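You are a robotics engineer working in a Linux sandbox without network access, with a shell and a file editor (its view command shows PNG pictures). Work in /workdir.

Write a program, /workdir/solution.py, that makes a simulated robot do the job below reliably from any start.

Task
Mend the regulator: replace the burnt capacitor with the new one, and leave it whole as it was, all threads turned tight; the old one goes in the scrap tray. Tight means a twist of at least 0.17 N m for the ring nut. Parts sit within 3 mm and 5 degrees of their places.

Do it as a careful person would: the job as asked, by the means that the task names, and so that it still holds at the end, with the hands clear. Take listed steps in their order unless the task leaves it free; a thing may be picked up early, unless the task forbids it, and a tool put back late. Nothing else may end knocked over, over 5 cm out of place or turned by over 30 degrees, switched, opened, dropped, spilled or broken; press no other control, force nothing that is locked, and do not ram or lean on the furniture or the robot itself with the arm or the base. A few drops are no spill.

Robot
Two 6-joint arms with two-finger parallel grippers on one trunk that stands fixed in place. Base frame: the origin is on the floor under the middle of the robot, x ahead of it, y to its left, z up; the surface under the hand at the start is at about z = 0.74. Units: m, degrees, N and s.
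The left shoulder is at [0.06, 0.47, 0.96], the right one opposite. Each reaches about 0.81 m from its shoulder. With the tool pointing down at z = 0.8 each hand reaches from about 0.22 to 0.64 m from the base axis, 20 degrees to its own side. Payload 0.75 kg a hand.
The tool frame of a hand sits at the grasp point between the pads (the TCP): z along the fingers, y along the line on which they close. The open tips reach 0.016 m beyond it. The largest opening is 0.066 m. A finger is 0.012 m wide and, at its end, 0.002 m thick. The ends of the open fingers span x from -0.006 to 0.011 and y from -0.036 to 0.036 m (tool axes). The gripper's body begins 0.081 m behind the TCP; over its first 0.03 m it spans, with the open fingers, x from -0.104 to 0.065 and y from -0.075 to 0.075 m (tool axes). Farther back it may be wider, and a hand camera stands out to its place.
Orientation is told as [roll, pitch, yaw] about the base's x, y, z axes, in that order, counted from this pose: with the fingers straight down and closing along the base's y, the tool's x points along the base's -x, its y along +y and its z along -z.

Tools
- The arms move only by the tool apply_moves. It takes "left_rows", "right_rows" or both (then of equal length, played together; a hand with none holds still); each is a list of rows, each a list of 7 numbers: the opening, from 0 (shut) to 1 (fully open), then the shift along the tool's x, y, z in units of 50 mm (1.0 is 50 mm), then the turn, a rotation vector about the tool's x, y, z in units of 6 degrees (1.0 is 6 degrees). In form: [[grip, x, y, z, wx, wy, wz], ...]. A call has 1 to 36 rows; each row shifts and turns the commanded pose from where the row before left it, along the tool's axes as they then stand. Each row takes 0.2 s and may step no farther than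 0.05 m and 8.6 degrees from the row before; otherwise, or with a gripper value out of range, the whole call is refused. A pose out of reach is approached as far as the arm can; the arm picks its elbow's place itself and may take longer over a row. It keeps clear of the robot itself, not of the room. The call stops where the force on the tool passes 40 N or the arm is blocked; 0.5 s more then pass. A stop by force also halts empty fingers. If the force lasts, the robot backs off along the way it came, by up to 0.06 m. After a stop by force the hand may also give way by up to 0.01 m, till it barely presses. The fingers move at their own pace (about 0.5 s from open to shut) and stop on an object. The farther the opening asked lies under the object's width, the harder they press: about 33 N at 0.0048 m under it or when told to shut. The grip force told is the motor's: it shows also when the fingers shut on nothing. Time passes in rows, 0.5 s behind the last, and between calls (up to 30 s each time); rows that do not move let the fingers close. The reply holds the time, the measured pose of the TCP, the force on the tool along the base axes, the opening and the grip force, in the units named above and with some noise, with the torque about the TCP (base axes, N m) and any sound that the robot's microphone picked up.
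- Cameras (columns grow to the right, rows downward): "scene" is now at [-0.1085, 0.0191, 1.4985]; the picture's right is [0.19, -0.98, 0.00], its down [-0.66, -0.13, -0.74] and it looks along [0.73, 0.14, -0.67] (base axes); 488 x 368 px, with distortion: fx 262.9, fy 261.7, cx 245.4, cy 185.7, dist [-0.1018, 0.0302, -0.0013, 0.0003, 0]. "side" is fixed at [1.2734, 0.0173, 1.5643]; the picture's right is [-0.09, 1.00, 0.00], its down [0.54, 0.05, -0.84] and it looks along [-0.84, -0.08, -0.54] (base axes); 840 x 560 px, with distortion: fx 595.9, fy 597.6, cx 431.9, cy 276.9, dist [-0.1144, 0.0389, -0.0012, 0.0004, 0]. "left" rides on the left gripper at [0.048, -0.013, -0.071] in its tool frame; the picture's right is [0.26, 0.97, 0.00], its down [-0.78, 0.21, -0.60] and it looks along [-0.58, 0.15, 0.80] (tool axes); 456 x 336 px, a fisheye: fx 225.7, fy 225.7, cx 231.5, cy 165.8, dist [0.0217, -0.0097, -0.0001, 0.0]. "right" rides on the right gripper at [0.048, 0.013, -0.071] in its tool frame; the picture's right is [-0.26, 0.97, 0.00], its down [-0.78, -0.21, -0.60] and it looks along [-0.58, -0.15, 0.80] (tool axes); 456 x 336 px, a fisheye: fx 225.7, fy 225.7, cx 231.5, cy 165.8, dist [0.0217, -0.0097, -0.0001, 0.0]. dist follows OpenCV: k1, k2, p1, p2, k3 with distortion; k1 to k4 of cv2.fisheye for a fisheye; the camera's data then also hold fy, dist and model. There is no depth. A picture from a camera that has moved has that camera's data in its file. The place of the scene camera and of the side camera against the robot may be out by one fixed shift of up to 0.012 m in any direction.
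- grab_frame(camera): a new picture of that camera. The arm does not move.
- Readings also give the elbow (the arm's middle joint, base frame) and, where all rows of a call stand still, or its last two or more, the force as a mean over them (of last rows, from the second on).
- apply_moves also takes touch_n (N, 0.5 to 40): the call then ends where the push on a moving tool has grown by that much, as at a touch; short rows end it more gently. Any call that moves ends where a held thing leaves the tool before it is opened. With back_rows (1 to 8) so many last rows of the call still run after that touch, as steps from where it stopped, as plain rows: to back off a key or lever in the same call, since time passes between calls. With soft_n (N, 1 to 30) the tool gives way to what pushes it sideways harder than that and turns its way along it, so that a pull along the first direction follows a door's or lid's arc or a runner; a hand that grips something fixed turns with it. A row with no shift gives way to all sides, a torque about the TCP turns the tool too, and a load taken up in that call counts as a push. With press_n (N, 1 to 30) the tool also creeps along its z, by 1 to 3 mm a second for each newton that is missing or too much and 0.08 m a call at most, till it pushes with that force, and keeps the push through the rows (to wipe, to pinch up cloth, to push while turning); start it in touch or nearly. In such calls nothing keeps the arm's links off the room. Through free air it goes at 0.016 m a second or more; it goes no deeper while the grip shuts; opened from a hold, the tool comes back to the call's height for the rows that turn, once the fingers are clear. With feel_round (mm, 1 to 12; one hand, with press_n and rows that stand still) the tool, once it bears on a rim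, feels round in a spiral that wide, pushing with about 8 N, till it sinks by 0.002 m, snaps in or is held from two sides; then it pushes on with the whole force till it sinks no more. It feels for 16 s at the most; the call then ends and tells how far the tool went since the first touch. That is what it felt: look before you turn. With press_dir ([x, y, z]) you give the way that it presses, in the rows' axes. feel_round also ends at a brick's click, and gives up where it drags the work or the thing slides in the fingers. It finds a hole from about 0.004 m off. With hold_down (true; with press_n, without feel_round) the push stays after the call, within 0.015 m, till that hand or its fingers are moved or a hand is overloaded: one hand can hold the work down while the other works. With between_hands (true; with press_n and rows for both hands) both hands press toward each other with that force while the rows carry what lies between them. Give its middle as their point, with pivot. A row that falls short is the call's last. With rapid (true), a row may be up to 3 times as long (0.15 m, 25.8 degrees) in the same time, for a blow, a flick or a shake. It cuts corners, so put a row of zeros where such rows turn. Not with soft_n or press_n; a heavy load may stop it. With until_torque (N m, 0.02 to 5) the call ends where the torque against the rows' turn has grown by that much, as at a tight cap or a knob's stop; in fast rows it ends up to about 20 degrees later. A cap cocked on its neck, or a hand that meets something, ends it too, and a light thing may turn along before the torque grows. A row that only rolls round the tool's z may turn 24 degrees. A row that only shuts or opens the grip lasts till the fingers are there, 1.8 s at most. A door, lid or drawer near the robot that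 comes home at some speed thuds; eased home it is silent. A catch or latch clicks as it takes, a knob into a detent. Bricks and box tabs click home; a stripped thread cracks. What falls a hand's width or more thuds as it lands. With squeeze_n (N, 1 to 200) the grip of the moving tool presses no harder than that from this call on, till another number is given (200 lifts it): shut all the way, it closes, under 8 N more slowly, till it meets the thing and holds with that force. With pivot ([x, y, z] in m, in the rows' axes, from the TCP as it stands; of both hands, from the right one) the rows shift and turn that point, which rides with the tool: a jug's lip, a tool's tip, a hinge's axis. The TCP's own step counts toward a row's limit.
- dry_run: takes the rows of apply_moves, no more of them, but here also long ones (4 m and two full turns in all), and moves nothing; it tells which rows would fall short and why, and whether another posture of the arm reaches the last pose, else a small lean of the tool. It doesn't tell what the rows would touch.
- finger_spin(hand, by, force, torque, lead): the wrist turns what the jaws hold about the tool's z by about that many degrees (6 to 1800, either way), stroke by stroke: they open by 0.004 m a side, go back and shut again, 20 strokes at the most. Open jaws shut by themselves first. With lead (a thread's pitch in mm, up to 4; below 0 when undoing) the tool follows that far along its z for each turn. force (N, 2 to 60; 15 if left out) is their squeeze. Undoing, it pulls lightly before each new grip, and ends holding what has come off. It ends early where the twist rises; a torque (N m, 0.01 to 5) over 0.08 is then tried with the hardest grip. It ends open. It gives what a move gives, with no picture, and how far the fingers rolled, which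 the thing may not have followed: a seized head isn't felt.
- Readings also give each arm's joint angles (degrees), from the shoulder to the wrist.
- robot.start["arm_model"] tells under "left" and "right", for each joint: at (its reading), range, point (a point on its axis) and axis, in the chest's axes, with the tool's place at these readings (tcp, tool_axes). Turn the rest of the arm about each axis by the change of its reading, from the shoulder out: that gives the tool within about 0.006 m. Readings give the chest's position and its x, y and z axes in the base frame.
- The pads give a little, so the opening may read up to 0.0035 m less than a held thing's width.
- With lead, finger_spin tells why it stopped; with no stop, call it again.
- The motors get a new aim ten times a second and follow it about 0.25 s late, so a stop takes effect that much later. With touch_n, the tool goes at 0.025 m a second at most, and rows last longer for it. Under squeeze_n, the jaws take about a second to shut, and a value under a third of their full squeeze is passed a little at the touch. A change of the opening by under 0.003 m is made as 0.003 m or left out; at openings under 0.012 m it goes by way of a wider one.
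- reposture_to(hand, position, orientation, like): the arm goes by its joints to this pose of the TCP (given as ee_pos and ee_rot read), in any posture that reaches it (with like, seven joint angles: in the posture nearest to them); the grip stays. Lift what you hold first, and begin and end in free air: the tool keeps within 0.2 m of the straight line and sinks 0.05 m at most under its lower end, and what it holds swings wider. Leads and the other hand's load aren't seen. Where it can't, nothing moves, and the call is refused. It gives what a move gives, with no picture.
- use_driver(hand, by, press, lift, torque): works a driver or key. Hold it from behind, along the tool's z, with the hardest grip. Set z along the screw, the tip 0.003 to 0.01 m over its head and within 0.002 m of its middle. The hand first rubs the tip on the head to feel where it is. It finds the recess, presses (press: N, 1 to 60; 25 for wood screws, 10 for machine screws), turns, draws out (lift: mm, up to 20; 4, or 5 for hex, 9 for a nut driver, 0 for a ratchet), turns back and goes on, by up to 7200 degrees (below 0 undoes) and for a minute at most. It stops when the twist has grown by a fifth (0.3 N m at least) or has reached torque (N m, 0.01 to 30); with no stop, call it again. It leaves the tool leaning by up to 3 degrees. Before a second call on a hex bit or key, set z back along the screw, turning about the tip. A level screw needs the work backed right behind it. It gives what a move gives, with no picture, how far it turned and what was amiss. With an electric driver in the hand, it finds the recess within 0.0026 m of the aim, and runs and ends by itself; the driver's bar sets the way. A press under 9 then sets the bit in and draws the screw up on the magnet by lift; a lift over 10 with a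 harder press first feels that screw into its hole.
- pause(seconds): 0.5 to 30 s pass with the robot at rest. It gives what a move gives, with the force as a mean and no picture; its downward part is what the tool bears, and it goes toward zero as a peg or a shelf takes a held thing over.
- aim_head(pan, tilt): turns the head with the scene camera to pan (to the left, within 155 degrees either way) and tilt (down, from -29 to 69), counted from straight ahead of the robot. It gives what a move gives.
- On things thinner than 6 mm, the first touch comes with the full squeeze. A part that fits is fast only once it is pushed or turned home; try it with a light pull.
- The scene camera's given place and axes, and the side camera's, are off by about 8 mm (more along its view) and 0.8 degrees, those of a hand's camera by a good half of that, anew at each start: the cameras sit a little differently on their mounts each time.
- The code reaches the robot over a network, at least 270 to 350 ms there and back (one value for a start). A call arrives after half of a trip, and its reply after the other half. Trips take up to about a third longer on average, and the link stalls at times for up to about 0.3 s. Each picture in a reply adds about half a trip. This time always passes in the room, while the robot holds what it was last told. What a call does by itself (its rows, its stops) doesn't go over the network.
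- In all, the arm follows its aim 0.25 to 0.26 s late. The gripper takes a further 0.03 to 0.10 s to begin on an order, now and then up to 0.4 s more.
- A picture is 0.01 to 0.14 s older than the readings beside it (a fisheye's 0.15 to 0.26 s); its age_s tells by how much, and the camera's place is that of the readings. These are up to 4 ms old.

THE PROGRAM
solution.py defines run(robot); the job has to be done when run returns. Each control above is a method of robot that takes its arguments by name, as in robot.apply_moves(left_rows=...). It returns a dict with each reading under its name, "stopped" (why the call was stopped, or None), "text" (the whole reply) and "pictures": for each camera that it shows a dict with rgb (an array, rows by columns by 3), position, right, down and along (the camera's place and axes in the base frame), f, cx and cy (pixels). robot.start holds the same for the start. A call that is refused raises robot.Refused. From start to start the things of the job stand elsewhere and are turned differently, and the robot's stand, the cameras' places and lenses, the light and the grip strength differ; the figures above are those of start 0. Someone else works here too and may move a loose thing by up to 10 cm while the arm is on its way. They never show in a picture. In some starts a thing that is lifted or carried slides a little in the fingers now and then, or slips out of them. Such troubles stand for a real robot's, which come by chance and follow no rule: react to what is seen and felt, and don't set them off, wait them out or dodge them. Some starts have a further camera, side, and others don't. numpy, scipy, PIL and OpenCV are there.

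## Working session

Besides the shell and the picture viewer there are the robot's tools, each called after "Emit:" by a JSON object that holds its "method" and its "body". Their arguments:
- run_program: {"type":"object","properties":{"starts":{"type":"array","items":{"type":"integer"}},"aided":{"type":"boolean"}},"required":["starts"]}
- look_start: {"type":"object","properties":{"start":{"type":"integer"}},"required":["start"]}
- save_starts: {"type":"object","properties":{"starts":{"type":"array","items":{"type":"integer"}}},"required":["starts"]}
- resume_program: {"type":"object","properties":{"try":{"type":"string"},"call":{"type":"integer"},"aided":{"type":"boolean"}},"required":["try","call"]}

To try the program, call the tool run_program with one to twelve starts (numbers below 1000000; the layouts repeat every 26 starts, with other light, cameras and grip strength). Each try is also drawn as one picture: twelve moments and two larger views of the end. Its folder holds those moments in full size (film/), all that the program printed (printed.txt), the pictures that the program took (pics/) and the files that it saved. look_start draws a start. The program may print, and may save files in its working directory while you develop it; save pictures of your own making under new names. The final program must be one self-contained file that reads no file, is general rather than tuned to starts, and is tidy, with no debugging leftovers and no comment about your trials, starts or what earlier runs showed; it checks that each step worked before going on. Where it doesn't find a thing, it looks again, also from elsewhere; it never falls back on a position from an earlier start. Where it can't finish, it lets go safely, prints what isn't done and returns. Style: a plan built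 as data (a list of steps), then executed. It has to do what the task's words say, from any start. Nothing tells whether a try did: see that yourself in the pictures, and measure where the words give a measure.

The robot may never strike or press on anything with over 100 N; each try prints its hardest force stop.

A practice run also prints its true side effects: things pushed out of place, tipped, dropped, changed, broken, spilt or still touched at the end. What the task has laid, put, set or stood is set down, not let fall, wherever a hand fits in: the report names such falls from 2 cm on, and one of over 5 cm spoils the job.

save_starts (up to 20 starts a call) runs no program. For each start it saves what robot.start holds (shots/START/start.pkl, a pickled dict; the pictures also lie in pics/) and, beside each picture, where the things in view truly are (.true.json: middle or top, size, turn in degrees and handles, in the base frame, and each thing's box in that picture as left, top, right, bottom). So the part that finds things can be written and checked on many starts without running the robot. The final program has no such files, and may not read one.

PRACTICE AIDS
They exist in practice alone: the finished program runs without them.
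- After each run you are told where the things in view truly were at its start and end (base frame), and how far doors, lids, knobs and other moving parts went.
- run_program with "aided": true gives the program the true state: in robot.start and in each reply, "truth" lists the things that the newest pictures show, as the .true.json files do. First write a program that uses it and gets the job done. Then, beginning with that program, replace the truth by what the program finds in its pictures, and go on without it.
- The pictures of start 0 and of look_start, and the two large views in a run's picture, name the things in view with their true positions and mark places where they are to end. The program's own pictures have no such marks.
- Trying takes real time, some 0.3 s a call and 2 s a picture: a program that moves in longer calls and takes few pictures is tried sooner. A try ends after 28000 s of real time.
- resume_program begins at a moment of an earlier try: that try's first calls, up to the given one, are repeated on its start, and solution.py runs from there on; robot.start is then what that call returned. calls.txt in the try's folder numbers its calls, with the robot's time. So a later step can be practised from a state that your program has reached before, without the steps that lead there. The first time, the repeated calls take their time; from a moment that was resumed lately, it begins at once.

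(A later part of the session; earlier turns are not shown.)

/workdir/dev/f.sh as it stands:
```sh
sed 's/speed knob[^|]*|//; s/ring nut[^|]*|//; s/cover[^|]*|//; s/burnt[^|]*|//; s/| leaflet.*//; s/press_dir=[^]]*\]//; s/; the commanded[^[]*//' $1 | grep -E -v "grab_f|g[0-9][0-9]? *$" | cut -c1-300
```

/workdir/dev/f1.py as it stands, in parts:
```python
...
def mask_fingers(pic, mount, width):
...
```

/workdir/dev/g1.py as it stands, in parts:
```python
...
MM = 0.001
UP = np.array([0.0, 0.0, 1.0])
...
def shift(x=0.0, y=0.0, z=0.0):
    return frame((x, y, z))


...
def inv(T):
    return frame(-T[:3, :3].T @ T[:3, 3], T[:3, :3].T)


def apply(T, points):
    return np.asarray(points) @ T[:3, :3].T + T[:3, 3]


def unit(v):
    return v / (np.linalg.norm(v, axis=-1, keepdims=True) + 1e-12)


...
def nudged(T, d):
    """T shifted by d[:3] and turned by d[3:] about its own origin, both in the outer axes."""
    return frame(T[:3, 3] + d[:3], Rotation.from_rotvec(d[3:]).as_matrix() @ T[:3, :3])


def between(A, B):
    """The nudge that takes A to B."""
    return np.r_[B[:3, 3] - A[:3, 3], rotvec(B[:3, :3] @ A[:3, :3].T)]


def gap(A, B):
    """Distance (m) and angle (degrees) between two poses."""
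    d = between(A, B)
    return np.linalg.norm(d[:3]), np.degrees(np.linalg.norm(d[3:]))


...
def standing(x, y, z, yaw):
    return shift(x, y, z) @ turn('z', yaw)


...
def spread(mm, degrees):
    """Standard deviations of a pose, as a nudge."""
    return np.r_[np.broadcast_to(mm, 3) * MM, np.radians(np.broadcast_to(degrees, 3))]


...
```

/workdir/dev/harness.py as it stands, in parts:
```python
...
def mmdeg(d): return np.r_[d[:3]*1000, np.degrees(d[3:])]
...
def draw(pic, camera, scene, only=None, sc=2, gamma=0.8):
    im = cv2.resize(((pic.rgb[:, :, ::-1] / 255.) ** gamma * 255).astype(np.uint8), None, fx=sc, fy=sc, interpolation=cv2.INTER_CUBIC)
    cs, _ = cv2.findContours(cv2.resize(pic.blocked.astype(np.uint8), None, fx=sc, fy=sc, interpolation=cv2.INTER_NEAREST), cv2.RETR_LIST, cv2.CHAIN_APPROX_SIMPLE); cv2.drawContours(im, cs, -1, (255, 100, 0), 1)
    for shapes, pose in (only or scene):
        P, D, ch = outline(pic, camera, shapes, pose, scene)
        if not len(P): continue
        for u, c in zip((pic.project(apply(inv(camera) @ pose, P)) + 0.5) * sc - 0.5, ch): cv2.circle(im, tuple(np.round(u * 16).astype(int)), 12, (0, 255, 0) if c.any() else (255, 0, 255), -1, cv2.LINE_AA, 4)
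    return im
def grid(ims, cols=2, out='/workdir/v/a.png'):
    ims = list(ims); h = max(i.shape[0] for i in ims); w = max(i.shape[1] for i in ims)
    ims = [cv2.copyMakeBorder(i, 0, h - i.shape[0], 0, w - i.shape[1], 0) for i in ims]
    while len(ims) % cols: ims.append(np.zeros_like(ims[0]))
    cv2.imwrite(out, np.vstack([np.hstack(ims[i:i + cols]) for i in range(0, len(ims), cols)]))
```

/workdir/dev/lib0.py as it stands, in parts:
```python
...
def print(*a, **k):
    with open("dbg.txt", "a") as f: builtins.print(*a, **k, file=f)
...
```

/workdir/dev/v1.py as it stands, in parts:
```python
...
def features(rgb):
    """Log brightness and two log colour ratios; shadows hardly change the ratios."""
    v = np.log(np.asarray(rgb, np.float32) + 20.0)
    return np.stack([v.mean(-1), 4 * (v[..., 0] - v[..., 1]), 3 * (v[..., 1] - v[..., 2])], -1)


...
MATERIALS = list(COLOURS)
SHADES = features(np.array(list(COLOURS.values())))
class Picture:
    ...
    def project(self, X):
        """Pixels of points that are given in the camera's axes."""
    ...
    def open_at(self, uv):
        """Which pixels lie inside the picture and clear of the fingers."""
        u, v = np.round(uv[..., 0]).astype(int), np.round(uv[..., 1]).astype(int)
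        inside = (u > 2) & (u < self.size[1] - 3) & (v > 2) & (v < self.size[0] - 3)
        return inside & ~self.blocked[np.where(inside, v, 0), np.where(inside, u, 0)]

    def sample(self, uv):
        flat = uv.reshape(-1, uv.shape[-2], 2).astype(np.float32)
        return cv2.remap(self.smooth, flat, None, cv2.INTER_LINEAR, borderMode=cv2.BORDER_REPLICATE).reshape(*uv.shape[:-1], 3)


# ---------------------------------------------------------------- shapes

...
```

View /workdir/v/a.png

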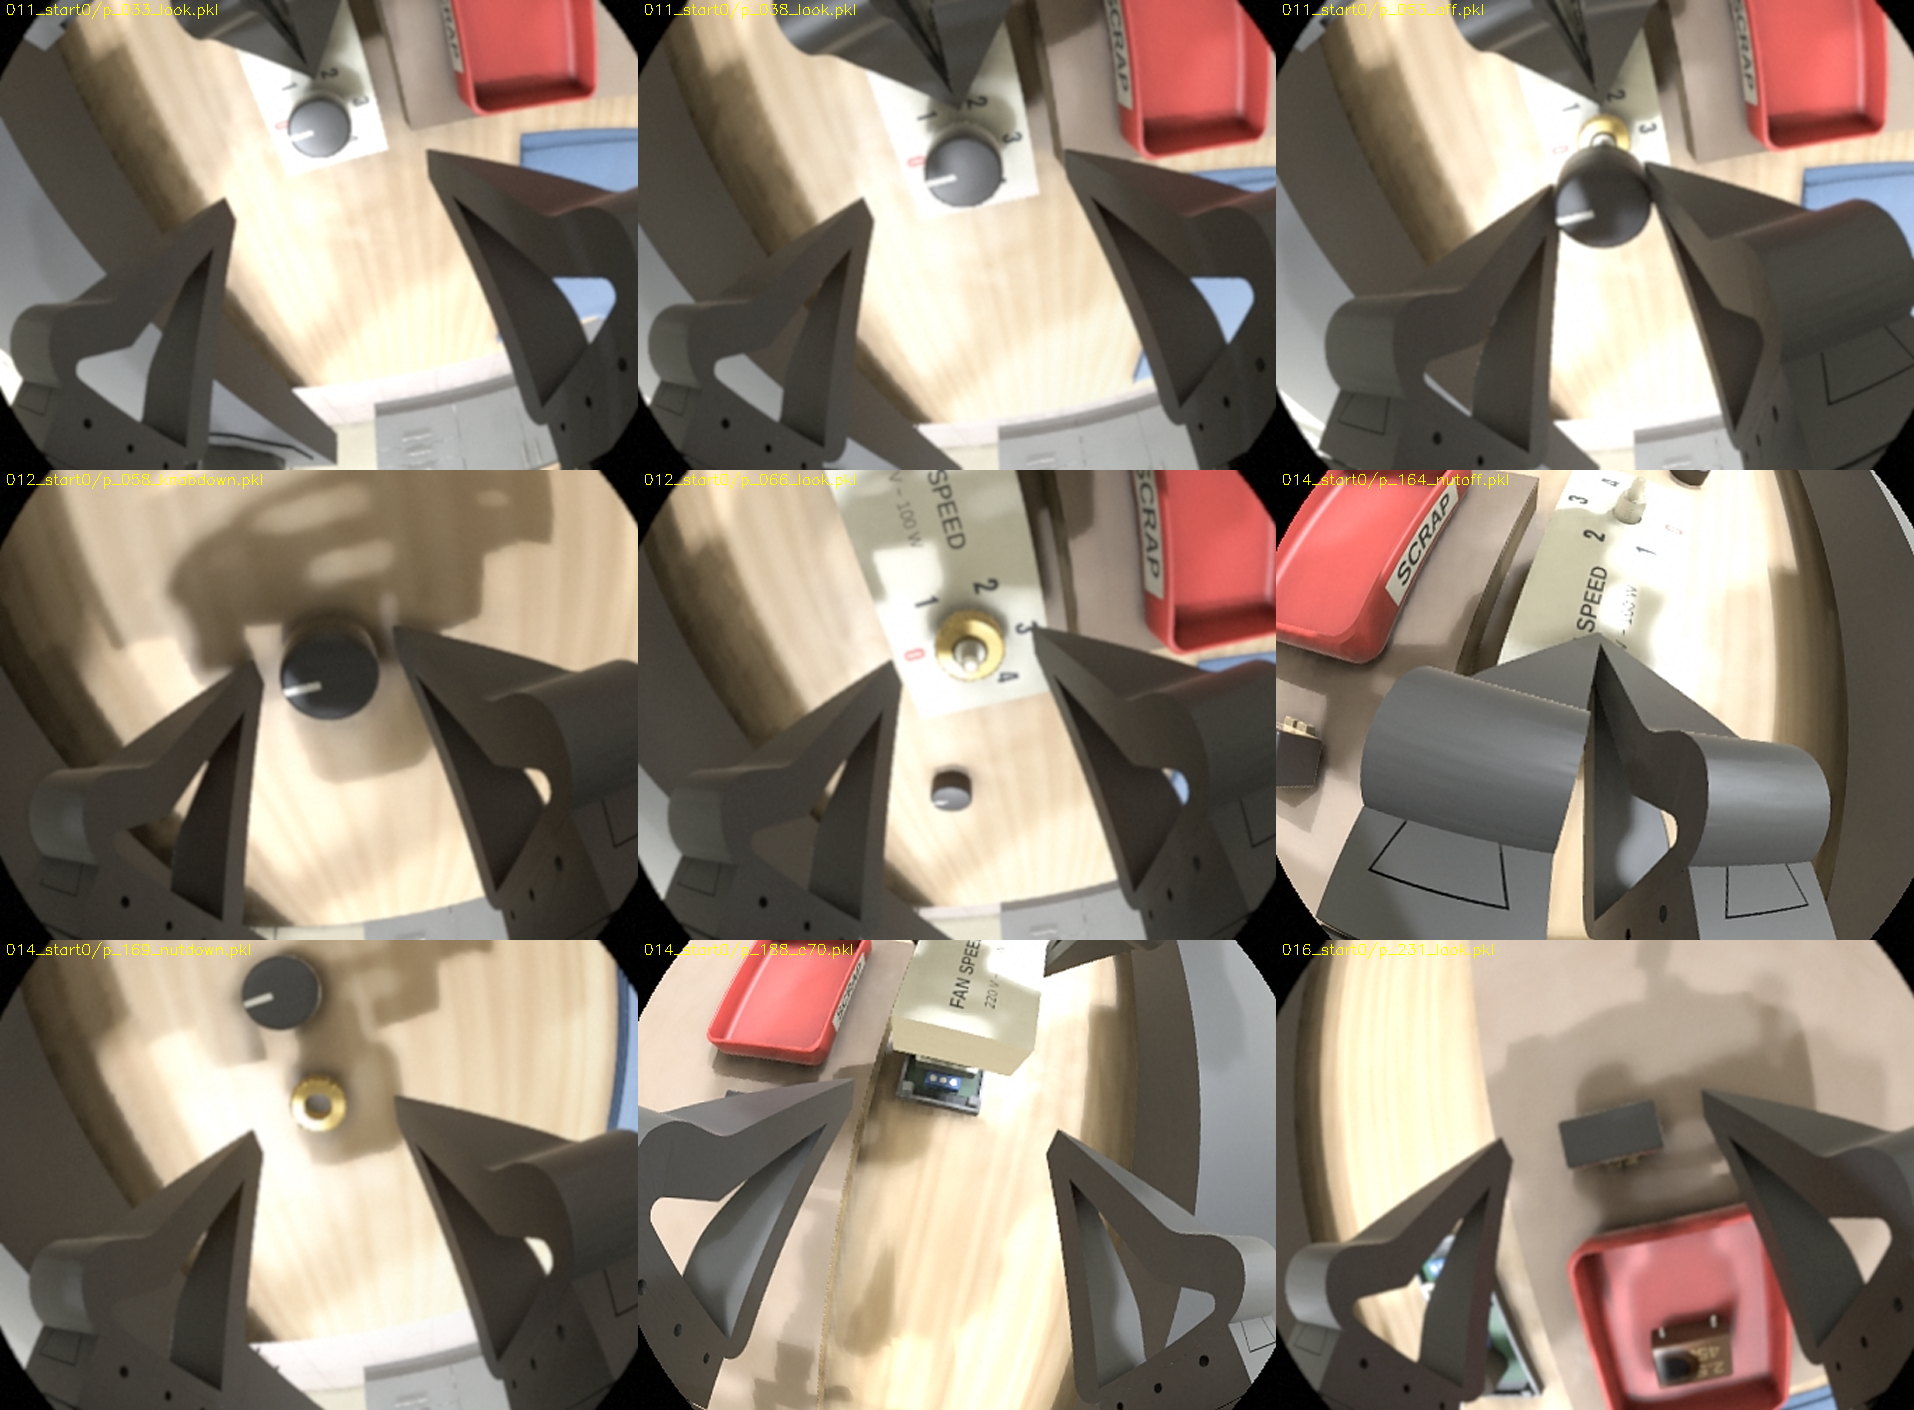

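```bash
cd /workdir; python3 - <<'E'
s=open('dev/v1.py').read()
i=s.index('# ---------------------------------------------------------------- shapes')
head=s[:i]
body='''# ---------------------------------------------------------------- shapes (sizes in mm)

class Box:
    """A block. Its edges are sampled every step (never, if that is 0), leaving out rounded corners."""

    def __init__(self, x, y, z, material, step=3.0, sides=None, corner=0.0):
        self.lo, self.hi = np.array([x, y, z], float).T * MM
        self.materials = np.array([MATERIALS.index(m) for m in (sides or material, sides or material, material)])
        points, along = [np.zeros((0, 3))], [np.zeros((0, 3))]
        for a in range(0 if not step else 2 if corner else 3):
            lo, hi = self.lo[a] + corner * MM, self.hi[a] - corner * MM
            n = max(1, int((hi - lo) / (step * MM)))
            for i in (self.lo, self.hi):
                for j in (self.lo, self.hi):
                    p = np.empty((n, 3))
                    p[:, a] = lo + (np.arange(n) + 0.5) / n * (hi - lo)
                    p[:, (a + 1) % 3], p[:, (a + 2) % 3] = i[(a + 1) % 3], j[(a + 2) % 3]
                    points.append(p)
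                    along.append(np.tile(np.eye(3)[a], (n, 1)))
        self.points, self.along = np.vstack(points), np.vstack(along)

    def edges(self, eye):
        return self.points, self.along

    def hit(self, eye, rays):
        rays = np.where(abs(rays) < 1e-9, 1e-9, rays)
        a, b = (self.lo - eye) / rays, (self.hi - eye) / rays
        near = np.minimum(a, b)
        t = near.max(1)
        return np.where((t < np.maximum(a, b).min(1)) & (t > 0), t, np.inf), near.argmax(1)


class Drum:
    """An upright cylinder."""

    def __init__(self, radius, z, material, step=1.5, x=0.0):
        self.centre, self.radius, self.z = np.array([x, 0.0]) * MM, radius * MM, np.array(z, float) * MM
        self.materials, self.step = np.full(3, MATERIALS.index(material)), step

    def edges(self, eye):
        if not self.step:
            return np.zeros((0, 3)), np.zeros((0, 3))
        n = max(8, int(2 * np.pi * self.radius / (self.step * MM)))
        m = max(1, int((self.z[1] - self.z[0]) / (self.step * MM)))
        ring = np.arange(n) * 2 * np.pi / n
        d = eye[:2] - self.centre
        side = np.arctan2(d[1], d[0]) + np.array([-1, 1]) * np.arccos(min(1.0, self.radius / (np.hypot(*d) + 1e-9)))
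        a = np.r_[ring, ring, np.repeat(side, m)]
        z = np.r_[np.repeat(self.z, n), np.tile(self.z[0] + (np.arange(m) + 0.5) / m * (self.z[1] - self.z[0]), 2)]
        along = np.c_[-np.sin(a), np.cos(a), 0 * a]
        along[2 * n:] = UP
        return np.c_[self.centre + self.radius * np.c_[np.cos(a), np.sin(a)], z], along

    def hit(self, eye, rays):
        o = eye[:2] - self.centre
        a, b = (rays[:, :2] ** 2).sum(1) + 1e-12, rays[:, :2] @ o
        disc = b * b - a * (o @ o - self.radius ** 2)
        root = np.sqrt(np.maximum(disc, 0))
        caps = (self.z - eye[2]) / np.where(abs(rays[:, 2:]) < 1e-9, 1e-9, rays[:, 2:])
        wall = (-b - root) / a
        t = np.maximum(wall, caps.min(1))
        inside = (disc > 0) & (t < np.minimum((-b + root) / a, caps.max(1))) & (t > 0)
        return np.where(inside, t, np.inf), np.where(wall == t, 0, 2)


class Placed:
    """A shape at a pose within a larger whole."""

    def __init__(self, shape, pose):
        self.shape, self.pose, self.back, self.materials = shape, pose, inv(pose), shape.materials

    def edges(self, eye):
        points, along = self.shape.edges(apply(self.back, eye))
        return apply(self.pose, points), along @ self.pose[:3, :3].T

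    def hit(self, eye, rays):
        return self.shape.hit(apply(self.back, eye), rays @ self.pose[:3, :3])


def cast(scene, eye, rays):
    """Range, material and a face number of what each ray meets first. A scene is a list of (shapes, pose)."""
    depth, material, face = np.full(len(rays), np.inf), np.zeros(len(rays), int), np.zeros(len(rays), int)
    for shapes, pose in scene:
        o, r = apply(inv(pose), eye), rays @ pose[:3, :3]
        for shape in shapes:
            t, f = shape.hit(o, r)
            nearer = t < depth
            depth[nearer], material[nearer], face[nearer] = t[nearer], shape.materials[f[nearer]], f[nearer]
    return depth, material, face


# ---------------------------------------------------------------- finding things by their edges

def outline(pic, camera, shapes, pose, scene, clip=True):
    """The edge points of some shapes that the camera should see, in the shapes' axes, with the way that
    they run and the change of colour across them (zero where it isn't known)."""
    eye = camera[:3, 3]
    parts = [s.edges(apply(inv(pose), eye)) for s in shapes]
    P, D = np.vstack([p for p, _ in parts]), np.vstack([d for _, d in parts])
    if clip:
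        keep = pic.open_at(pic.project(apply(inv(camera) @ pose, P)))
        P, D = P[keep], D[keep]
    if not len(P):
        return P, D, D
    rays = apply(pose, P) - eye
    dist = np.linalg.norm(rays, axis=1)
    rays = unit(rays)
    across = np.cross(rays, D @ pose[:3, :3].T)
    n, wide = len(P), 1.2 / pic.data['f'] * unit(across)
    depth, material, face = (v.reshape(3, n) for v in cast(scene, eye, np.vstack([rays + wide, rays - wide, rays])))
    jump = abs(np.minimum(depth[0], 9) - np.minimum(depth[1], 9)) > 0.03 * dist
    step = (material[0] != material[1]) | (face[0] != face[1]) | jump
    keep = (depth[2] > dist - 0.7 * MM) & step & (np.linalg.norm(across, axis=1) > 0.15) & (depth[:2].min(0) > 0.9 * dist)
    change = (SHADES[material[0]] - SHADES[material[1]]) * (material[:2] > 0).all(0)[:, None]
    return P[keep], D[keep], change[keep]


def image_edges(pic, T, P, D):
    """Pixels, tangents and normals of edge points under the pose T (shapes in the camera's axes)."""
    X = apply(T, P)
    uv = pic.project(X)
    tangent = unit(pic.project(X + 1e-4 * D @ T[:3, :3].T) - uv)
    return uv, tangent, np.c_[-tangent[:, 1], tangent[:, 0]]


def likeness(step, change):
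    """How much a measured colour step looks like the edge that is expected: 0 to 1."""
    size = np.linalg.norm(change, axis=-1)
    along = (step * unit(change)).sum(-1)
    cosine = along / (np.linalg.norm(step, axis=-1) + 1e-6)
    known = np.tanh(np.maximum(along, 0) / (0.1 + 0.25 * size)) * np.clip(cosine / 0.6, 0, 1)
    return np.where(size > 0, known, 0.5 * np.tanh(abs(step[..., 0]) / 0.12))


def match_edges(pic, uv, tangent, normal, change, reach):
    """For each point, the best edge within reach along its normal: its place in the picture and its likeness."""
    s = np.arange(-2 * reach - 4, 2 * reach + 5) / 2
    line = uv[:, None] + s[None, :, None] * normal[:, None]
    colour = sum(pic.sample(line + k * tangent[:, None]) for k in (-1.3, 0, 1.3)) / 3
    shade = features(colour)
    like = likeness(shade[:, 8:] - shade[:, :-8], change[:, None]) * pic.open_at(line[:, 4:-4])
    strength = np.linalg.norm(colour[:, 4:-2] - colour[:, 2:-4], axis=-1)
    mid, s, rows = strength[:, 1:-1], s[4:-4], np.arange(len(uv))
    like = like * ((mid >= strength[:, 2:]) & (mid > strength[:, :-2]))
    i = (like * np.sqrt(mid / (mid.max(1, keepdims=True) + 1e-6)) * np.exp(-0.5 * (s / reach) ** 2)).argmax(1)
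    a, b, c = (strength[rows, i + k] for k in range(3))
    offset = s[i] + 0.5 * np.clip(0.5 * (a - c) / np.minimum(a - 2 * b + c, -1e-9), -1, 1)
    return uv + offset[:, None] * normal, like[rows, i]


def agreement(pic, camera, shapes, pose, scene):
    """How well the picture bears out some shapes at a pose (0 to 1), and on how many points that rests.
    Edges of every direction have to agree, so that a thing that has slid along its length scores low."""
    P, D, change = outline(pic, camera, shapes, pose, scene)
    if len(P) < 12:
        return 0.0, len(P)
    uv, tangent, normal = image_edges(pic, inv(camera) @ pose, P, D)
    target, like = match_edges(pic, uv, tangent, normal, change, 2)
    hit = like * np.exp(-0.5 * ((target - uv) ** 2).sum(1) / 1.2 ** 2)
    best = np.where(change.any(1), 1.0, 0.5)
    angles = np.arange(12) * np.pi / 12
    share = (normal @ [np.cos(angles), np.sin(angles)]) ** 4 + 0.02
    return float((hit.sum() / best.sum() + (hit @ share / (best @ share)).min()) / 2), len(P)


class Fit:
    """One rigid thing in a fit: its shapes, its pose, and where it is believed to be, with what spread."""

    def __init__(self, shapes, pose, sigma):
        self.shapes, self.pose, self.prior, self.sigma, self.error = shapes, pose, pose, sigma, sigma


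def refine(pic, tool, mount, things, backdrop, reaches):
    """Moves the tool (a Fit that carries the camera at mount) and the things till their edges lie on the picture's."""
    fits = [tool] + things
    for reach in reaches:
        scene = [(t.shapes, t.pose) for t in things] + backdrop
        found = []
        for t in things:
            P, D, change = outline(pic, tool.pose @ mount, t.shapes, t.pose, scene)
            if len(P):
                uv, tangent, normal = image_edges(pic, inv(tool.pose @ mount) @ t.pose, P, D)
                found.append((t, P, normal, *match_edges(pic, uv, tangent, normal, change, reach)))
        for _ in range(3):
            weight = np.concatenate([f.sigma for f in fits]) ** -2.0
            A, b = np.diag(weight), weight * np.concatenate([between(f.pose, f.prior) for f in fits])
            view = inv(tool.pose @ mount)
            for t, P, normal, target, like in found:
                W = apply(t.pose, P)
                uv = pic.project(apply(view, W))
                miss = ((target - uv) * normal).sum(1)
                g = np.stack([((pic.project(apply(view, W + 1e-5 * e)) - uv) * normal).sum(1) / 1e-5 for e in np.eye(3)], 1)
                J, k = np.zeros((len(P), len(b))), 6 * fits.index(t)
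                J[:, :6] = -np.c_[g, np.cross(W - tool.pose[:3, 3], g)]
                J[:, k:k + 6] = np.c_[g, np.cross(W - t.pose[:3, 3], g)]
                w = like ** 2 / (1 + (miss / (0.3 * reach)) ** 2) / (0.75 * reach) ** 2
                A += J.T @ (J * w[:, None])
                b += J.T @ (w * miss)
            cov = np.linalg.inv(A)
            for f, d, e in zip(fits, (cov @ b).reshape(-1, 6), np.sqrt(np.diag(cov)).reshape(-1, 6)):
                f.pose, f.error = nudged(f.pose, d), e


def scan(pic, camera, shapes, around, radius, swing, backdrop, count=4):
    """The likeliest poses of a thing within a radius and a swing of yaw (degrees) of a pose, at the same height."""
    shade = features(cv2.GaussianBlur(pic.smooth, (0, 0), 1.0))
    eye, view = camera[:3, 3], inv(camera)
    far = np.linalg.norm(around[:3, 3] - eye)
    size = max(np.linalg.norm(s.edges(eye)[0][:, :2], axis=1).max(initial=0) for s in shapes)
    fine = max(2 * MM, 3.5 * far / pic.data['f'])
    n = int(np.ceil(min(radius, 0.15 * far) / fine))
    square = lambda k: np.mgrid[-k:k + 1, -k:k + 1].reshape(2, -1).T
    offsets, tile = fine * square(n), fine * (2 * n + 1)
    turns = int(np.radians(swing) * size / fine)
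    found = []
    for centre in tile * square(int(round(radius / tile))):
        moves = centre + offsets
        moves = moves[np.linalg.norm(moves, axis=1) <= radius]
        outlined = None
        for yaw in np.linspace(-swing, swing, 2 * turns + 3)[1:-1] if len(moves) else []:
            pose = nudged(around, np.r_[centre, 0, 0, 0, np.radians(yaw)])
            if outlined is None or yaw > outlined + 25:
                edges = outline(pic, camera, shapes, pose, [(shapes, pose)] + backdrop, clip=False)
                known = np.flatnonzero(edges[2].any(1))
                P, D, change = (e[known[::len(known) // 70 + 1]] for e in edges)
                outlined = yaw
            if len(P) < 12:
                continue
            normal = 2.5 * image_edges(pic, view @ pose, P, D)[2]
            uv = pic.project((apply(view @ pose, P) + ((moves - centre) @ view[:3, :2].T)[:, None]).astype(np.float32))
            sides = [cv2.remap(shade, (uv + k * normal).astype(np.float32), None, cv2.INTER_NEAREST) for k in (1, -1)]
            score = np.where(pic.open_at(uv), likeness(sides[0] - sides[1], change), 0.2).mean(1)
            found += [(score[i], nudged(pose, np.r_[moves[i] - centre, 0, 0, 0, 0])) for i in np.argsort(score)[-2:]]
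    best = []
    for _, pose in sorted(found, key=lambda f: -f[0]):
        if len(best) < count and all(gap(pose, b)[0] + np.radians(gap(pose, b)[1]) * size > 2.5 * fine for b in best):
            best.append(pose)
    return best
'''
open('dev/v1.py','w').write(head+body)
E
cat > dev/w1.py <<'E'


# ---------------------------------------------------------------- the things of the job

TABLE_TOP, BOARD_TOP = 0.74, 0.764
SHAFT, SOCKET = 30.0, -22.0


def walls(x, y, height, thick, floor, material, **options):
    """An open box."""
    return [Box(a, b, (0, height), material, **options) for a, b in (
        ((-x, x), (y - thick, y)), ((-x, x), (-y, thick - y)), ((x - thick, x), (-y, y)), ((-x, thick - x), (-y, y)))
    ] + [Box((-x, x), (-y, y), (0, floor), material, 0)]


# Each thing's origin is the middle of its foot; x runs along the regulator, toward its knob.
SHAPES = {
    'table': [Box((-2000, 2000), (-2000, 2000), (-10, 0), 'table', 0)],
    'board': [Box((-300, 300), (-160, 160), (0, 24), 'board', 8, 'board edge')],
    'tray': [Box((-55, 55), (-45, 45), (0, 25), 'red', corner=10)],
    'regulator': walls(60, 29, 11, 2.8, 2, 'slate') + [
        Box((-49, 49), (-25, 25), (2, 5), 'green'), Box((-34.9, -9.1), (-21.9, 21.9), (5, 16), 'white', 2),
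        Box((-47.7, -38.5), (-12, 12), (5, 14), 'blue', 2), Drum(13, (5, 29.5), 'black', 2, SHAFT),
        Drum(9.5, (29, 38), 'black', 0, SHAFT), Drum(6.2, (38, 51), 'white', 1.5, SHAFT), Drum(2.9, (51, 62), 'white', 1.5, SHAFT)],
    'cover': [Box((-60, 60), (-29, 29), (0, 31), 'cream')],
    'nut': [Drum(12.5, (0, 9), 'brass')],
    'knob': [Drum(14.7, (0, 15.5), 'black'), Box((-1.2, 1.2), (-14, -3), (15, 15.6), 'white', 1.0)],
    'burnt capacitor': [Box((-9, 9), (-18, 18), (5, 31), 'brown', 1.5)],
    'new capacitor': [Box((-9, 9), (-18, 18), (5, 31), 'black', 1.5)],
}
SEATS = {name: shift(x * MM, 0, z * MM) for name, x, z in (
    ('cover', 0, 11), ('nut', SHAFT, 42), ('knob', SHAFT, 53), ('burnt capacitor', SOCKET, 6), ('new capacitor', SOCKET, 6))}


def gripper_shapes(width):
    """A rough hull of a gripper in its tool's axes, to tell what it hides from the other hand's camera."""
    w = width / 2 / MM
    return [Box(x, (-y, y), z, 'unknown', 0) for x, y, z in (
        ((-8, 13), w + 8, (0, 18)), ((-15, 17), w + 16, (-20, 0)), ((-32, 27), w + 26, (-70, -20)),
        ((-32, 32), 78, (-120, -62)), ((-106, 67), 35, (-200, -78)))]
E
cat > dev/off.py <<'E'
import sys; sys.path.insert(0,'/workdir/dev')
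src=''.join(open('/workdir/dev/'+f).read() for f in ('g1.py','v1.py','f1.py','m1.py','w1.py','harness.py'))
exec(src)
NAMES={'brown job board':'board','scrap tray':'tray','regulator base':'regulator','regulator cover':'cover','ring nut':'nut','speed knob':'knob','burnt capacitor':'burnt capacitor','new capacitor':'new capacitor'}
def tposes(truth):
    out={}
    for t in truth:
        if t['name'] in NAMES and 'foot_top_z' in t and 'centre' in t and t.get('tilt',0)<8: out[NAMES[t['name']]]=standing(*t['centre'][:2],t['foot_top_z'][0],t['yaw'])
    return out
def load(f):
    d,pose,mount,width,truth=pickle.load(open(f,'rb')); pic=Picture(d); mask_fingers(pic,mount,width)
    return pic,pose,mount,width,tposes(truth)
E
cat > dev/t20.py <<'E'
exec(open('/workdir/dev/off.py').read())
import glob
ims=[]
for f in sys.argv[1:]:
    pic,pose,mount,width,tp=load(f)
    tp.setdefault('board',standing(.527,.215,.74,-90)); tp['board'][2,3]=.74
    read=pic.told
    tool=Fit(None,pose,spread(4,1.5))
    fits={n:Fit(SHAPES[n],p,spread((2,2,.05),(.05,.05,2))) for n,p in tp.items() if n in('board','tray','new capacitor') or p[2,3]<.742}
    bd=[(SHAPES['table'],shift(z=.74))]
    if 'regulator' in fits:
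        B=tp['regulator']; sh=list(SHAPES['regulator'])
        for n in SEATS:
            if n in tp and gap(tp[n],B@SEATS[n])[0]<.003: sh+=[Placed(s,SEATS[n]) for s in SHAPES[n]]
        fits['regulator'].shapes=sh
    t0=time.time(); refine(pic,tool,mount,list(fits.values()),bd,(10,6,4,3,2,2)); t1=time.time()
    sc=[(t.shapes,t.pose) for t in fits.values()]+bd; cam=tool.pose@mount
    print(f[-28:],f'{t1-t0:.2f}s','cam-told',mmdeg(between(read,cam)),'err',mmdeg(tool.error),'z',round(tool.pose[2,3]*1e3),{n[:5]:'%.2f/%d'%agreement(pic,cam,t.shapes,t.pose,sc) for n,t in fits.items()})
    ims.append(draw(pic,cam,sc,sc=2 if len(sys.argv)<6 else 1.4))
grid(ims,2 if len(ims)<5 else 3)
E
python3 dev/t20.py runs/016_start0/p_{229,231,239,241,245}_look.pkl runs/017_start0/p_247_look.pkl runs/009_start0/p_{003,006,024}_look.pkl
```

```text
ns/016_start0/p_229_look.pkl 0.11s cam-told [ 1.7 -1.5  6.5 -0.2  2.2 -1.9] err [1.6 1.4 1.2 0.5 0.7 0.5] z 867 {'cover': '0.00/0', 'new c': '0.75/77', 'nut': '0.00/0', 'knob': '0.00/0', 'tray': '0.82/114', 'regul': '0.44/264', 'board': '0.38/47'}
ns/016_start0/p_231_look.pkl 0.09s cam-told [ 2.1 -1.5  6.8  0.   2.1 -2. ] err [1.4 1.3 0.9 0.5 0.7 0.5] z 824 {'cover': '0.00/0', 'new c': '0.72/80', 'nut': '0.00/0', 'knob': '0.00/0', 'tray': '0.60/75', 'regul': '0.45/133', 'board': '0.40/33'}
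ns/016_start0/p_239_look.pkl 0.07s cam-told [ 1.9 -0.1  4.7 -0.7  2.5 -2.1] err [1.4 1.3 0.9 0.4 0.8 0.5] z 851 {'cover': '0.00/0', 'new c': '0.81/51', 'nut': '0.00/0', 'knob': '0.00/0', 'tray': '0.89/75', 'regul': '0.12/27', 'board': '0.35/32'}
ns/016_start0/p_241_look.pkl 0.11s cam-told [ 2.6  0.3  2.9  0.   2.8 -1.5] err [1.1 1.2 0.4 0.4 0.3 0.6] z 797 {'cover': '0.00/0', 'new c': '0.50/51', 'nut': '0.00/0', 'knob': '0.00/0', 'regul': '0.60/360', 'tray': '0.48/29', 'board': '0.65/24'}
ns/016_start0/p_245_look.pkl 0.11s cam-told [ 2.1  0.4  3.3  0.3  2.9 -1.6] err [1.1 1.2 0.3 0.4 0.3 0.6] z 787 {'cover': '0.00/0', 'new c': '0.51/51', 'nut': '0.00/0', 'knob': '0.00/0', 'regul': '0.57/392', 'tray': '0.46/26', 'board': '0.62/21'}
ns/017_start0/p_247_look.pkl 0.12s cam-told [-7.8  4.3 -3.9  0.9 -0.3  0.2] err [1.2 1.3 0.9 0.5 0.6 0.5] z 803 {'cover': '0.00/0', 'new c': '0.24/130', 'nut': '0.00/0', 'knob': '0.00/0', 'regul': '0.49/336', 'tray': '0.46/68', 'board': '0.37/41'}
ns/009_start0/p_003_look.pkl 0.02s cam-told [-5.3  3.2  2.2 -1.2 -1.5  0.3] err [2.5 3.9 3.4 0.6 0.5 1.2] z 872 {'new c': '0.00/0', 'board': '0.72/77', 'tray': '0.00/0'}
ns/009_start0/p_006_look.pkl 0.02s cam-told [-7.6 -0.1  1.8 -0.8 -1.9 -0.2] err [2.5 3.9 3.3 0.6 0.5 1.2] z 839 {'new c': '0.00/0', 'board': '0.78/72', 'tray': '0.00/0'}
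ns/009_start0/p_024_look.pkl 0.13s cam-told [-10.   -1.1   3.6  -2.   -1.5  -0.3] err [1.3 1.3 0.4 0.2 0.3 0.4] z 844 {'new c': '0.00/0', 'regul': '0.87/232', 'tray': '0.51/56', 'board': '0.60/147'}
```

View /workdir/v/a.png

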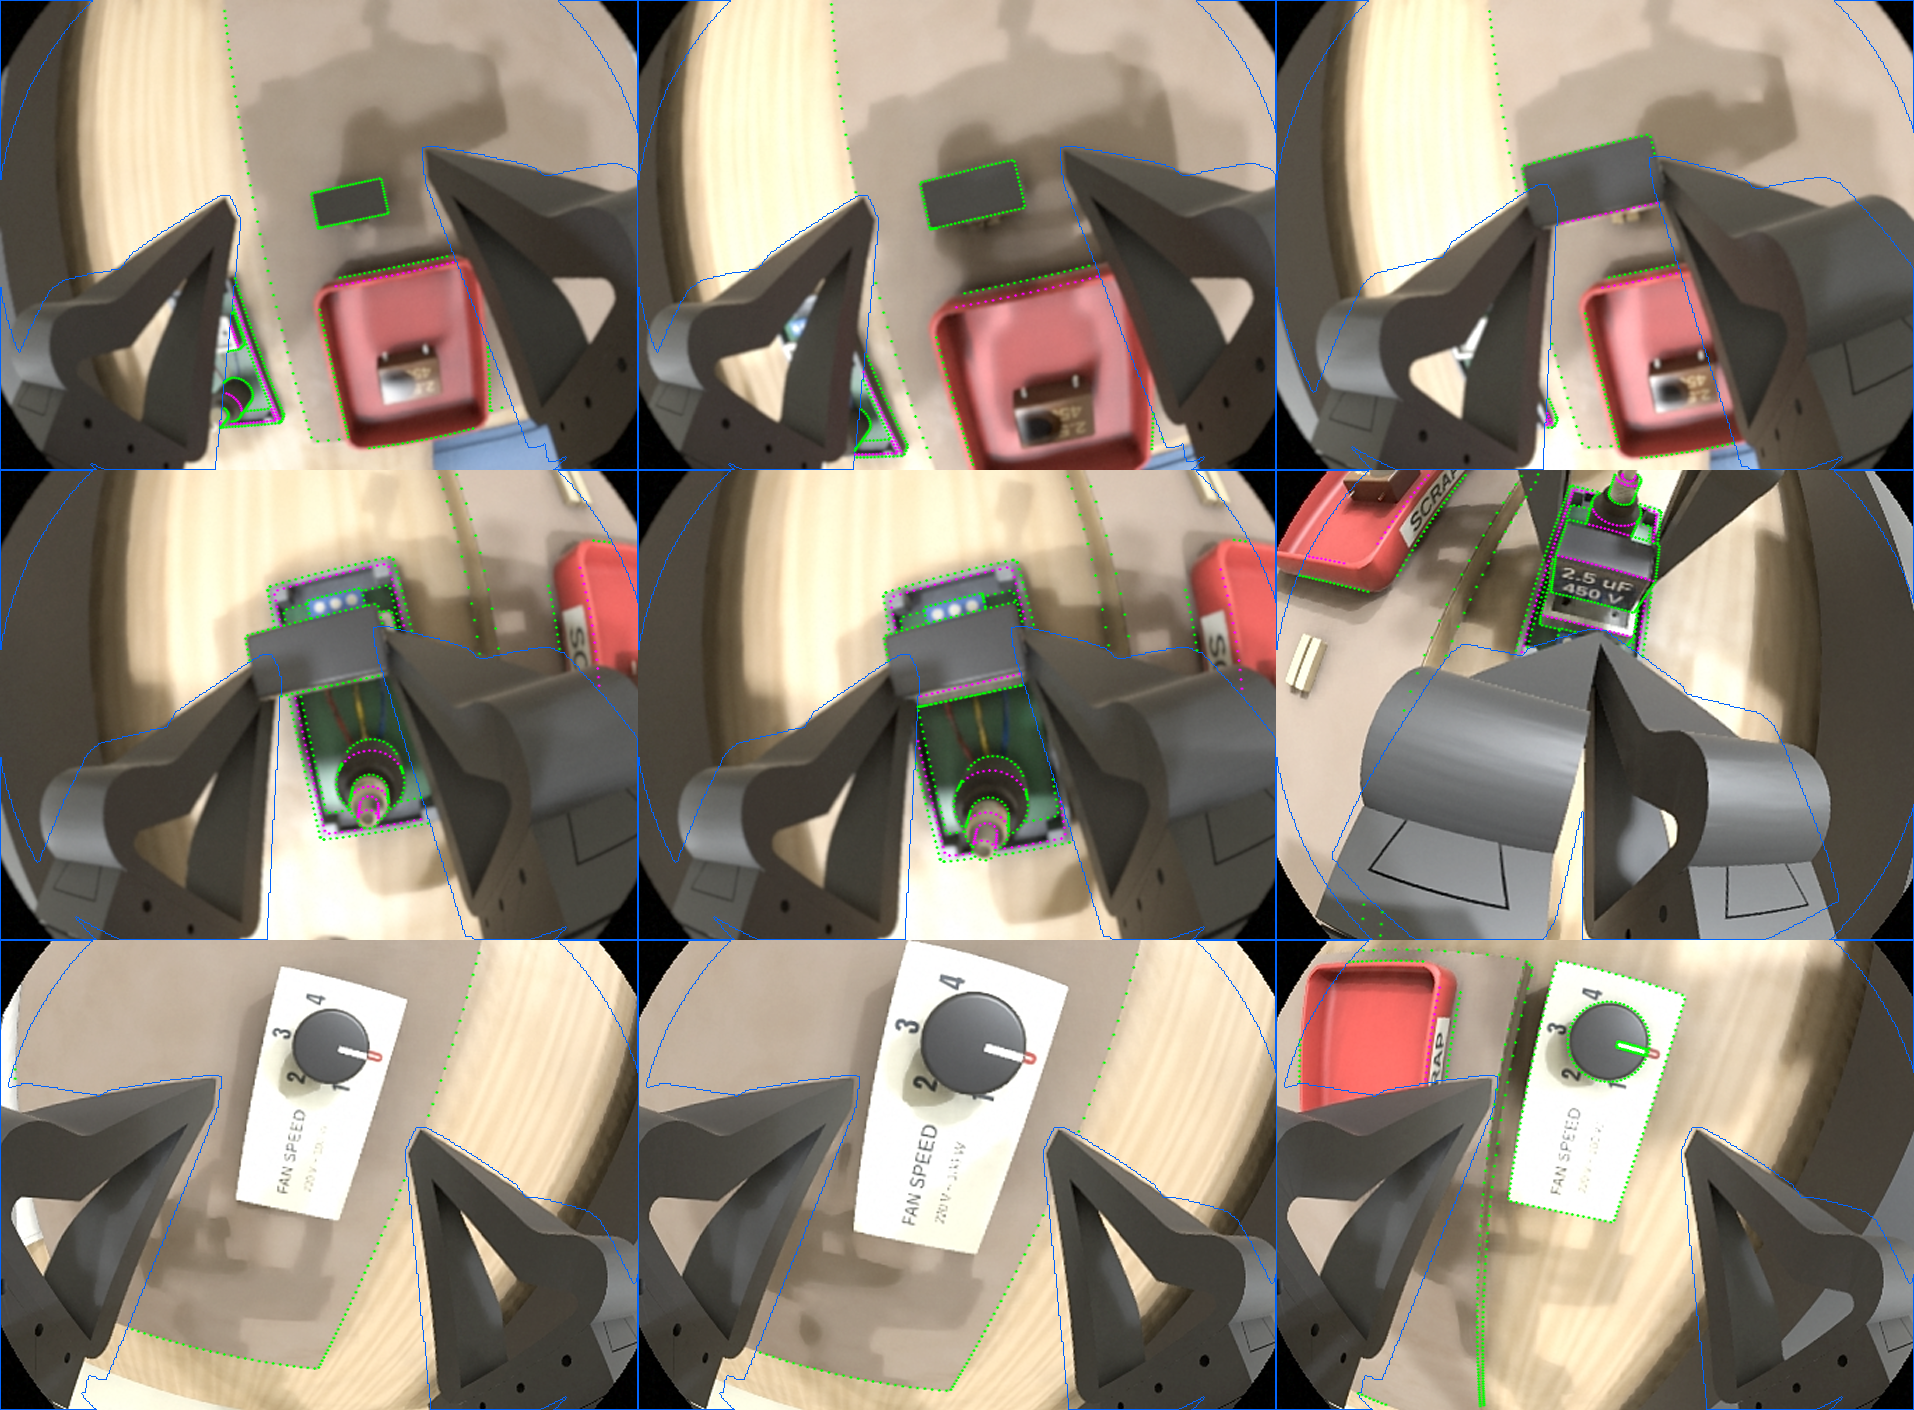

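```bash
cd /workdir; for r in 011 012 013 014 015; do echo "--- $r"; sed -n '/^def run/,$p' runs/${r}_start0/solution.py; done; sh dev/f.sh runs/013_start0/dbg.txt | head -30 | cut -c1-200;  grep "#" runs/013_start0/dbg.txt | head -24 | cut -c1-160
```

```text
--- 011
def run(robot):
    j=restore(robot,'/workdir/runs/009_start0/ck_031_hold.pkl'); L,R=j.L,j.R
    R.move(G(j.B,45,0,160,45,0),G(j.B,30,0,130,0,0)); j.look(R)
    R.settle(G(j.B,29,0,95,0,0),1.5); j.look(R)
    R.settle(G(j.B,30,0,71,0,0),1.0,step=0.01); R.fingers(0); j.shot(R,'knob'); checkpoint(j,'knobgrip')
    T=R.pose
    for f in (3,6,9,12,15,20):
        R.move(up(T,2),push=np.array([0,0,f]))
        if R.pose[2,3]>T[2,3]+0.008: break
    j.shot(L,'pulled')
    R.move(up(T,40)); j.shot(R,'off'); j.shot(L,'off'); checkpoint(j,'knoboff')
--- 012
def run(robot):
    j=restore(robot,'/workdir/runs/011_start0/ck_054_knoboff.pkl'); L,R=j.L,j.R
    j.reg=BASE+COVER+NUT+SHAFT
    P=G(standing(.28,-.17,.74,-90),0,0,18)
    R.move(up(P,90),up(P,10)); R.move(up(P,-3),step=0.004); R.fingers(0.045); j.shot(R,'knobdown'); R.move(up(P,90))
    hold(j,-45)
    R.move(G(j.B,30,0,100,0,0)); j.look(R)
    R.settle(G(j.B,30,0,75,0,0),1.5); j.look(R)
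    R.settle(G(j.B,30,0,60,0,0),1.0,step=0.005); j.shot(L,'nutpre'); checkpoint(j,'nutpre')
    for i in range(8):
        r=j.link.call('finger_spin',hand='right',by=-180,lead=-1.0,force=20)
        j.shot(L,'spin')
        if R.width<0.027: break
    j.shot('side','side')
--- 013
def run(robot):
    j=restore(robot,'/workdir/runs/012_start0/ck_069_nutpre.pkl'); L,R=j.L,j.R
    z0=R.pose[2,3]
    for i in range(14):
        R.fingers(0); R.roll(-180); R.fingers(0.036); R.roll(180)
        j.shot(L,'spin'); 
        rise=tpose('ring nut')[2,3]-0.782
        R.settle(G(j.B,30,0,60+rise*1000,0,0),1.5,tries=2)
    checkpoint(j,'spun')
--- 014
def run(robot):
    j=restore(robot,'/workdir/runs/013_start0/ck_160_spun.pkl'); L,R=j.L,j.R
    R.fingers(0); T=R.pose; R.move(up(T,30),step=0.005); j.shot(R,'nutheld'); j.shot(L,'nutoff')
    P=G(standing(.28,-.22,.74,-90),0,0,18)
    R.move(up(P,90),up(P,10)); R.move(up(P,-3),step=0.004); R.fingers(0.045); R.move(up(P,40)); j.shot(R,'nutdown'); R.move(up(P,90))
    L.move(up(L.pose,30),G(j.B,-110,0,130,180,40),grip=1)
    j.reg=BASE+COVER+[Drum(30,3,(51,62),'white')]
    R.move(G(j.B,0,0,100,0,0),grip=1); j.look(R); R.settle(G(j.B,0,0,70,0,0),1.5); j.look(R)
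    R.settle(G(j.B,0,0,42,0,0),1.2,step=0.01); R.fingers(0); checkpoint(j,'covergrip')
    T=R.pose; R.move(up(T,5),step=0.003); j.shot(L,'c5'); R.move(up(T,70),step=0.006); j.shot(L,'c70'); j.shot(R,'c70')
    P=G(standing(.36,-.26,.74,-90),0,0,31)
    R.move(up(P,80),up(P,10)); R.move(up(P,-3),step=0.004); R.fingers(1); R.move(up(P,90)); j.shot(R,'coverdown')
    checkpoint(j,'open')
    j.reg=BASE
    for x,z,yaw,tilt in ((-10,110,180,10),(-10,70,180,10),(-30,70,180,45),(0,70,90,0),(0,70,180,-20)):
        L.move(G(j.B,x,0,z,yaw,tilt)); j.look(L,'in')
--- 015
def run(robot):
    j=restore(robot,'/workdir/runs/014_start0/ck_194_open.pkl'); L,R=j.L,j.R
    j.reg=RIM+STEM+INNER+OLD
    L.move(G(j.B,-60,0,90,180,48)); j.look(L,'in'); L.move(G(j.B,-55,0,60,180,48)); j.look(L,'in')
    hold(j,-45,14.5,12); j.shot(L,'hold')
    R.move(G(j.B,20,0,130,0,-35),G(j.B,-10,0,100,0,-35)); j.look(R,'in'); R.settle(G(j.B,-18,0,70,0,-35),1.5); j.look(R,'in')
    P=G(j.B,-22,0,25,0,-35)@shift(-0.004,0,-0.015)
    R.settle(P,1.2,step=0.01,grip=50/66); R.fingers(0); j.shot(R,'capgrip'); checkpoint(j,'capgrip')
    T=R.pose; grasp=inv(j.B@shift(-.022,0,.006))@T
    for f in (2,4,6,8,10,13,16,20):
        R.move(up(T,2),push=np.array([0,0,f]))
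        if R.pose[2,3]>T[2,3]+0.005: break
    j.shot(L,'pulled')
    R.move(up(T,50),step=0.01); j.shot(R,'off'); j.shot(L,'off'); checkpoint(j,'capoff')
    P=up(j.tray,4)@grasp
    R.move(up(P,70),up(P,10)); R.move(up(P,-2),step=0.004); R.fingers(0.046); R.move(up(P,70)); j.shot(R,'scrap')
    j.reg=RIM+STEM+INNER
    L.move(up(L.pose,30),G(j.B,-100,0,130,180,48),grip=1)
    checkpoint(j,'scrapped')
    for x,z,yaw,tilt in ((-10,90,0,-35),(-20,50,0,-35),(-20,70,0,0),(-20,80,90,0)):
        R.move(G(j.B,x,0,z,yaw,tilt),grip=1); j.look(R,'empty')
    R.move(G(j.B,120,0,140,0,0))
    for x,z,yaw,tilt in ((-25,70,180,30),(-22,45,180,30),(-22,60,180,0)):
        L.move(G(j.B,x,0,z,yaw,tilt),grip=1); j.look(L,'empty')
   truth  new capacitor 427 75 766 y-90 t0 |   base 319 -23 740 y-91 t0
   truth  new capacitor 427 75 766 y-90 t0 |   base 319 -23 740 y-91 t0
   truth  new capacitor 427 75 766 y-90 t0 |   base 322 -21 740 y-88 t0
   truth  new capacitor 427 75 766 y-90 t0 |   base 317 -23 740 y-93 t0
   truth  new capacitor 427 75 766 y-90 t0 |   base 319 -23 740 y-90 t0
   truth  new capacitor 427 75 766 y-90 t0 |   base 320 -22 740 y-90 t0
   truth  new capacitor 427 75 766 y-90 t0 |   base 320 -22 740 y-90 t0
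   truth  new capacitor 427 75 766 y-90 t0 |   base 319 -23 740 y-91 t0
   truth  new capacitor 427 75 766 y-90 t0 |   base 320 -23 740 y-90 t0
   truth  new capacitor 427 75 766 y-90 t0 |   base 320 -23 740 y-90 t0
   truth  new capacitor 427 75 766 y-90 t0 |   base 320 -22 740 y-90 t0
   truth  new capacitor 427 75 766 y-90 t0 |   base 318 -24 740 y-92 t0
   truth  new capacitor 427 75 766 y-90 t0 |   base 324 -22 740 y-87 t0
   truth  new capacitor 427 75 766 y-90 t0 |   base 320 -22 740 y-89 t0
== checkpoint 160 spun
#70 apply_ t=122.4 R1 [320.5 -53.  799.4][  0.   -0.1 -90.1] F[2.1 2.3 6.5] T[-29  27  -1] w23.7 g33   
#71 apply_ t=125.0 R9 [319.4 -50.9 799.8][-0.2 -0.1 89.5] F[-0.6 -2.1  4.2] T[33 18 -6] w23.7 g33   
#72 apply_ t=126.0 R1 [319.1 -51.6 798.9][-0.2  0.  90.2] F[1.5 2.  4.2] T[-24  16  -2] w35.9 g0   
#73 apply_ t=128.6 R9 [321.3 -55.9 797.9][  0.1  -0.6 -89.4] F[2.4 1.2 3.9] T[-7 12  8] w35.9 g1   
#74 grab_f t=None camera=left  
#75 apply_ t=130.7 R4 [320.4 -50.5 800.9][  0.1   0.3 -90.5] F[ 2.2  2.3 -7.2] T[-26  -1   4] w35.9 g0   
#76 apply_ t=132.3 R4 [319.1 -52.  801.5][ -0.3  -0.1 -90.3] F[ 2.6  5.2 -5.4] T[30 -9 -9] w35.9 g0   
#77 apply_ t=133.5 R1 [319.1 -52.1 801.6][ -0.2  -0.2 -90.3] F[ 8.3 12.5  0.2] T[-22  22  -1] w23.7 g33   
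#78 apply_ t=136.2 R9 [319.1 -52.4 802. ][ 0.2  0.1 89.1] F[ 6.9 12.  -0.1] T[-15  45  -4] w23.7 g33   
#79 apply_ t=137.4 R1 [319.1 -52.6 801.9][ 0.1  0.1 89.9] F[ 7.8 11.3 -5. ] T[-25  27  -6] w35.9 g0   
#80 apply_ t=140.1 R9 [319.  -52.6 802. ][ -0.1  -0.2 -89.8] F[ 0.8  0.9 -2.5] T[-6 14 -7] w35.9 g0   
#81 grab_f t=None camera=left  
#82 apply_ t=142.2 R4 [319.2 -52.3 802.3][  0.   -0.1 -90.4] F[-4.6 -8.6  3.7] T[-23  26  -4] w35.9 g0   
#83 apply_ t=143.8 R4 [319.7 -50.7 802.7][ -0.    0.3 -90.2] F[-5.3 -8.   2.1] T[-25   2   4] w35.9 g0   
#84 apply_ t=145.0 R1 [319.7 -50.6 802.7][ -0.    0.3 -90.2] F[-5.  -8.6  3. ] T[ 9 -2 -6] w23.7 g33   
#85 apply_ t=147.6 R9 [322.9 -52.3 802.3][-0.  -0.4 88.9] F[-0.3 -1.3  4.4] T[-9 43 -9] w23.7 g33   
#86 apply_ t=148.6 R1 [322.8 -51.3 802.4][-0.2 -0.6 89.6] F[-1.2 -1.5  2. ] T[-24  22  -1] w35.9 g0   
#87 apply_ t=151.3 R9 [322.9 -50.2 802.5][  0.1   0.7 -89.5] F[-4.4 -4.9  1.2] T[ 22 -14  -3] w35.9 g0   
#88 grab_f t=None camera=left  
#89 apply_ t=153.4 R4 [318.8 -52.5 800.5][ -0.1  -0.2 -90.2] F[ 2.6  3.  -4.2] T[ 28 -10  -1] w35.9 g0   
#90 apply_ t=155.0 R4 [318.3 -53.3 800.9][ -0.2  -0.4 -90.2] F[ 1.1  0.1 -5.1] T[16  4 -3] w35.9 g0   
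#91 apply_ t=156.2 R1 [319.1 -53.6 801.2][ -0.2  -0.4 -90.2] F[3.5 5.3 0. ] T[-43   4   5] w23.7 g33   
#92 apply_ t=158.9 R9 [315.9 -49.1 802.1][ 0.3 -0.3 89.8] F[-0.2 -0.1 -0.4] T[32  0 -3] w23.7 g33   
#93 apply_ t=160.0 R1 [318.6 -51.3 802.3][-0.   0.  89.9] F[ 0.5  0.6 -4.1] T[ 36 -10  -7] w35.9 g0   
```

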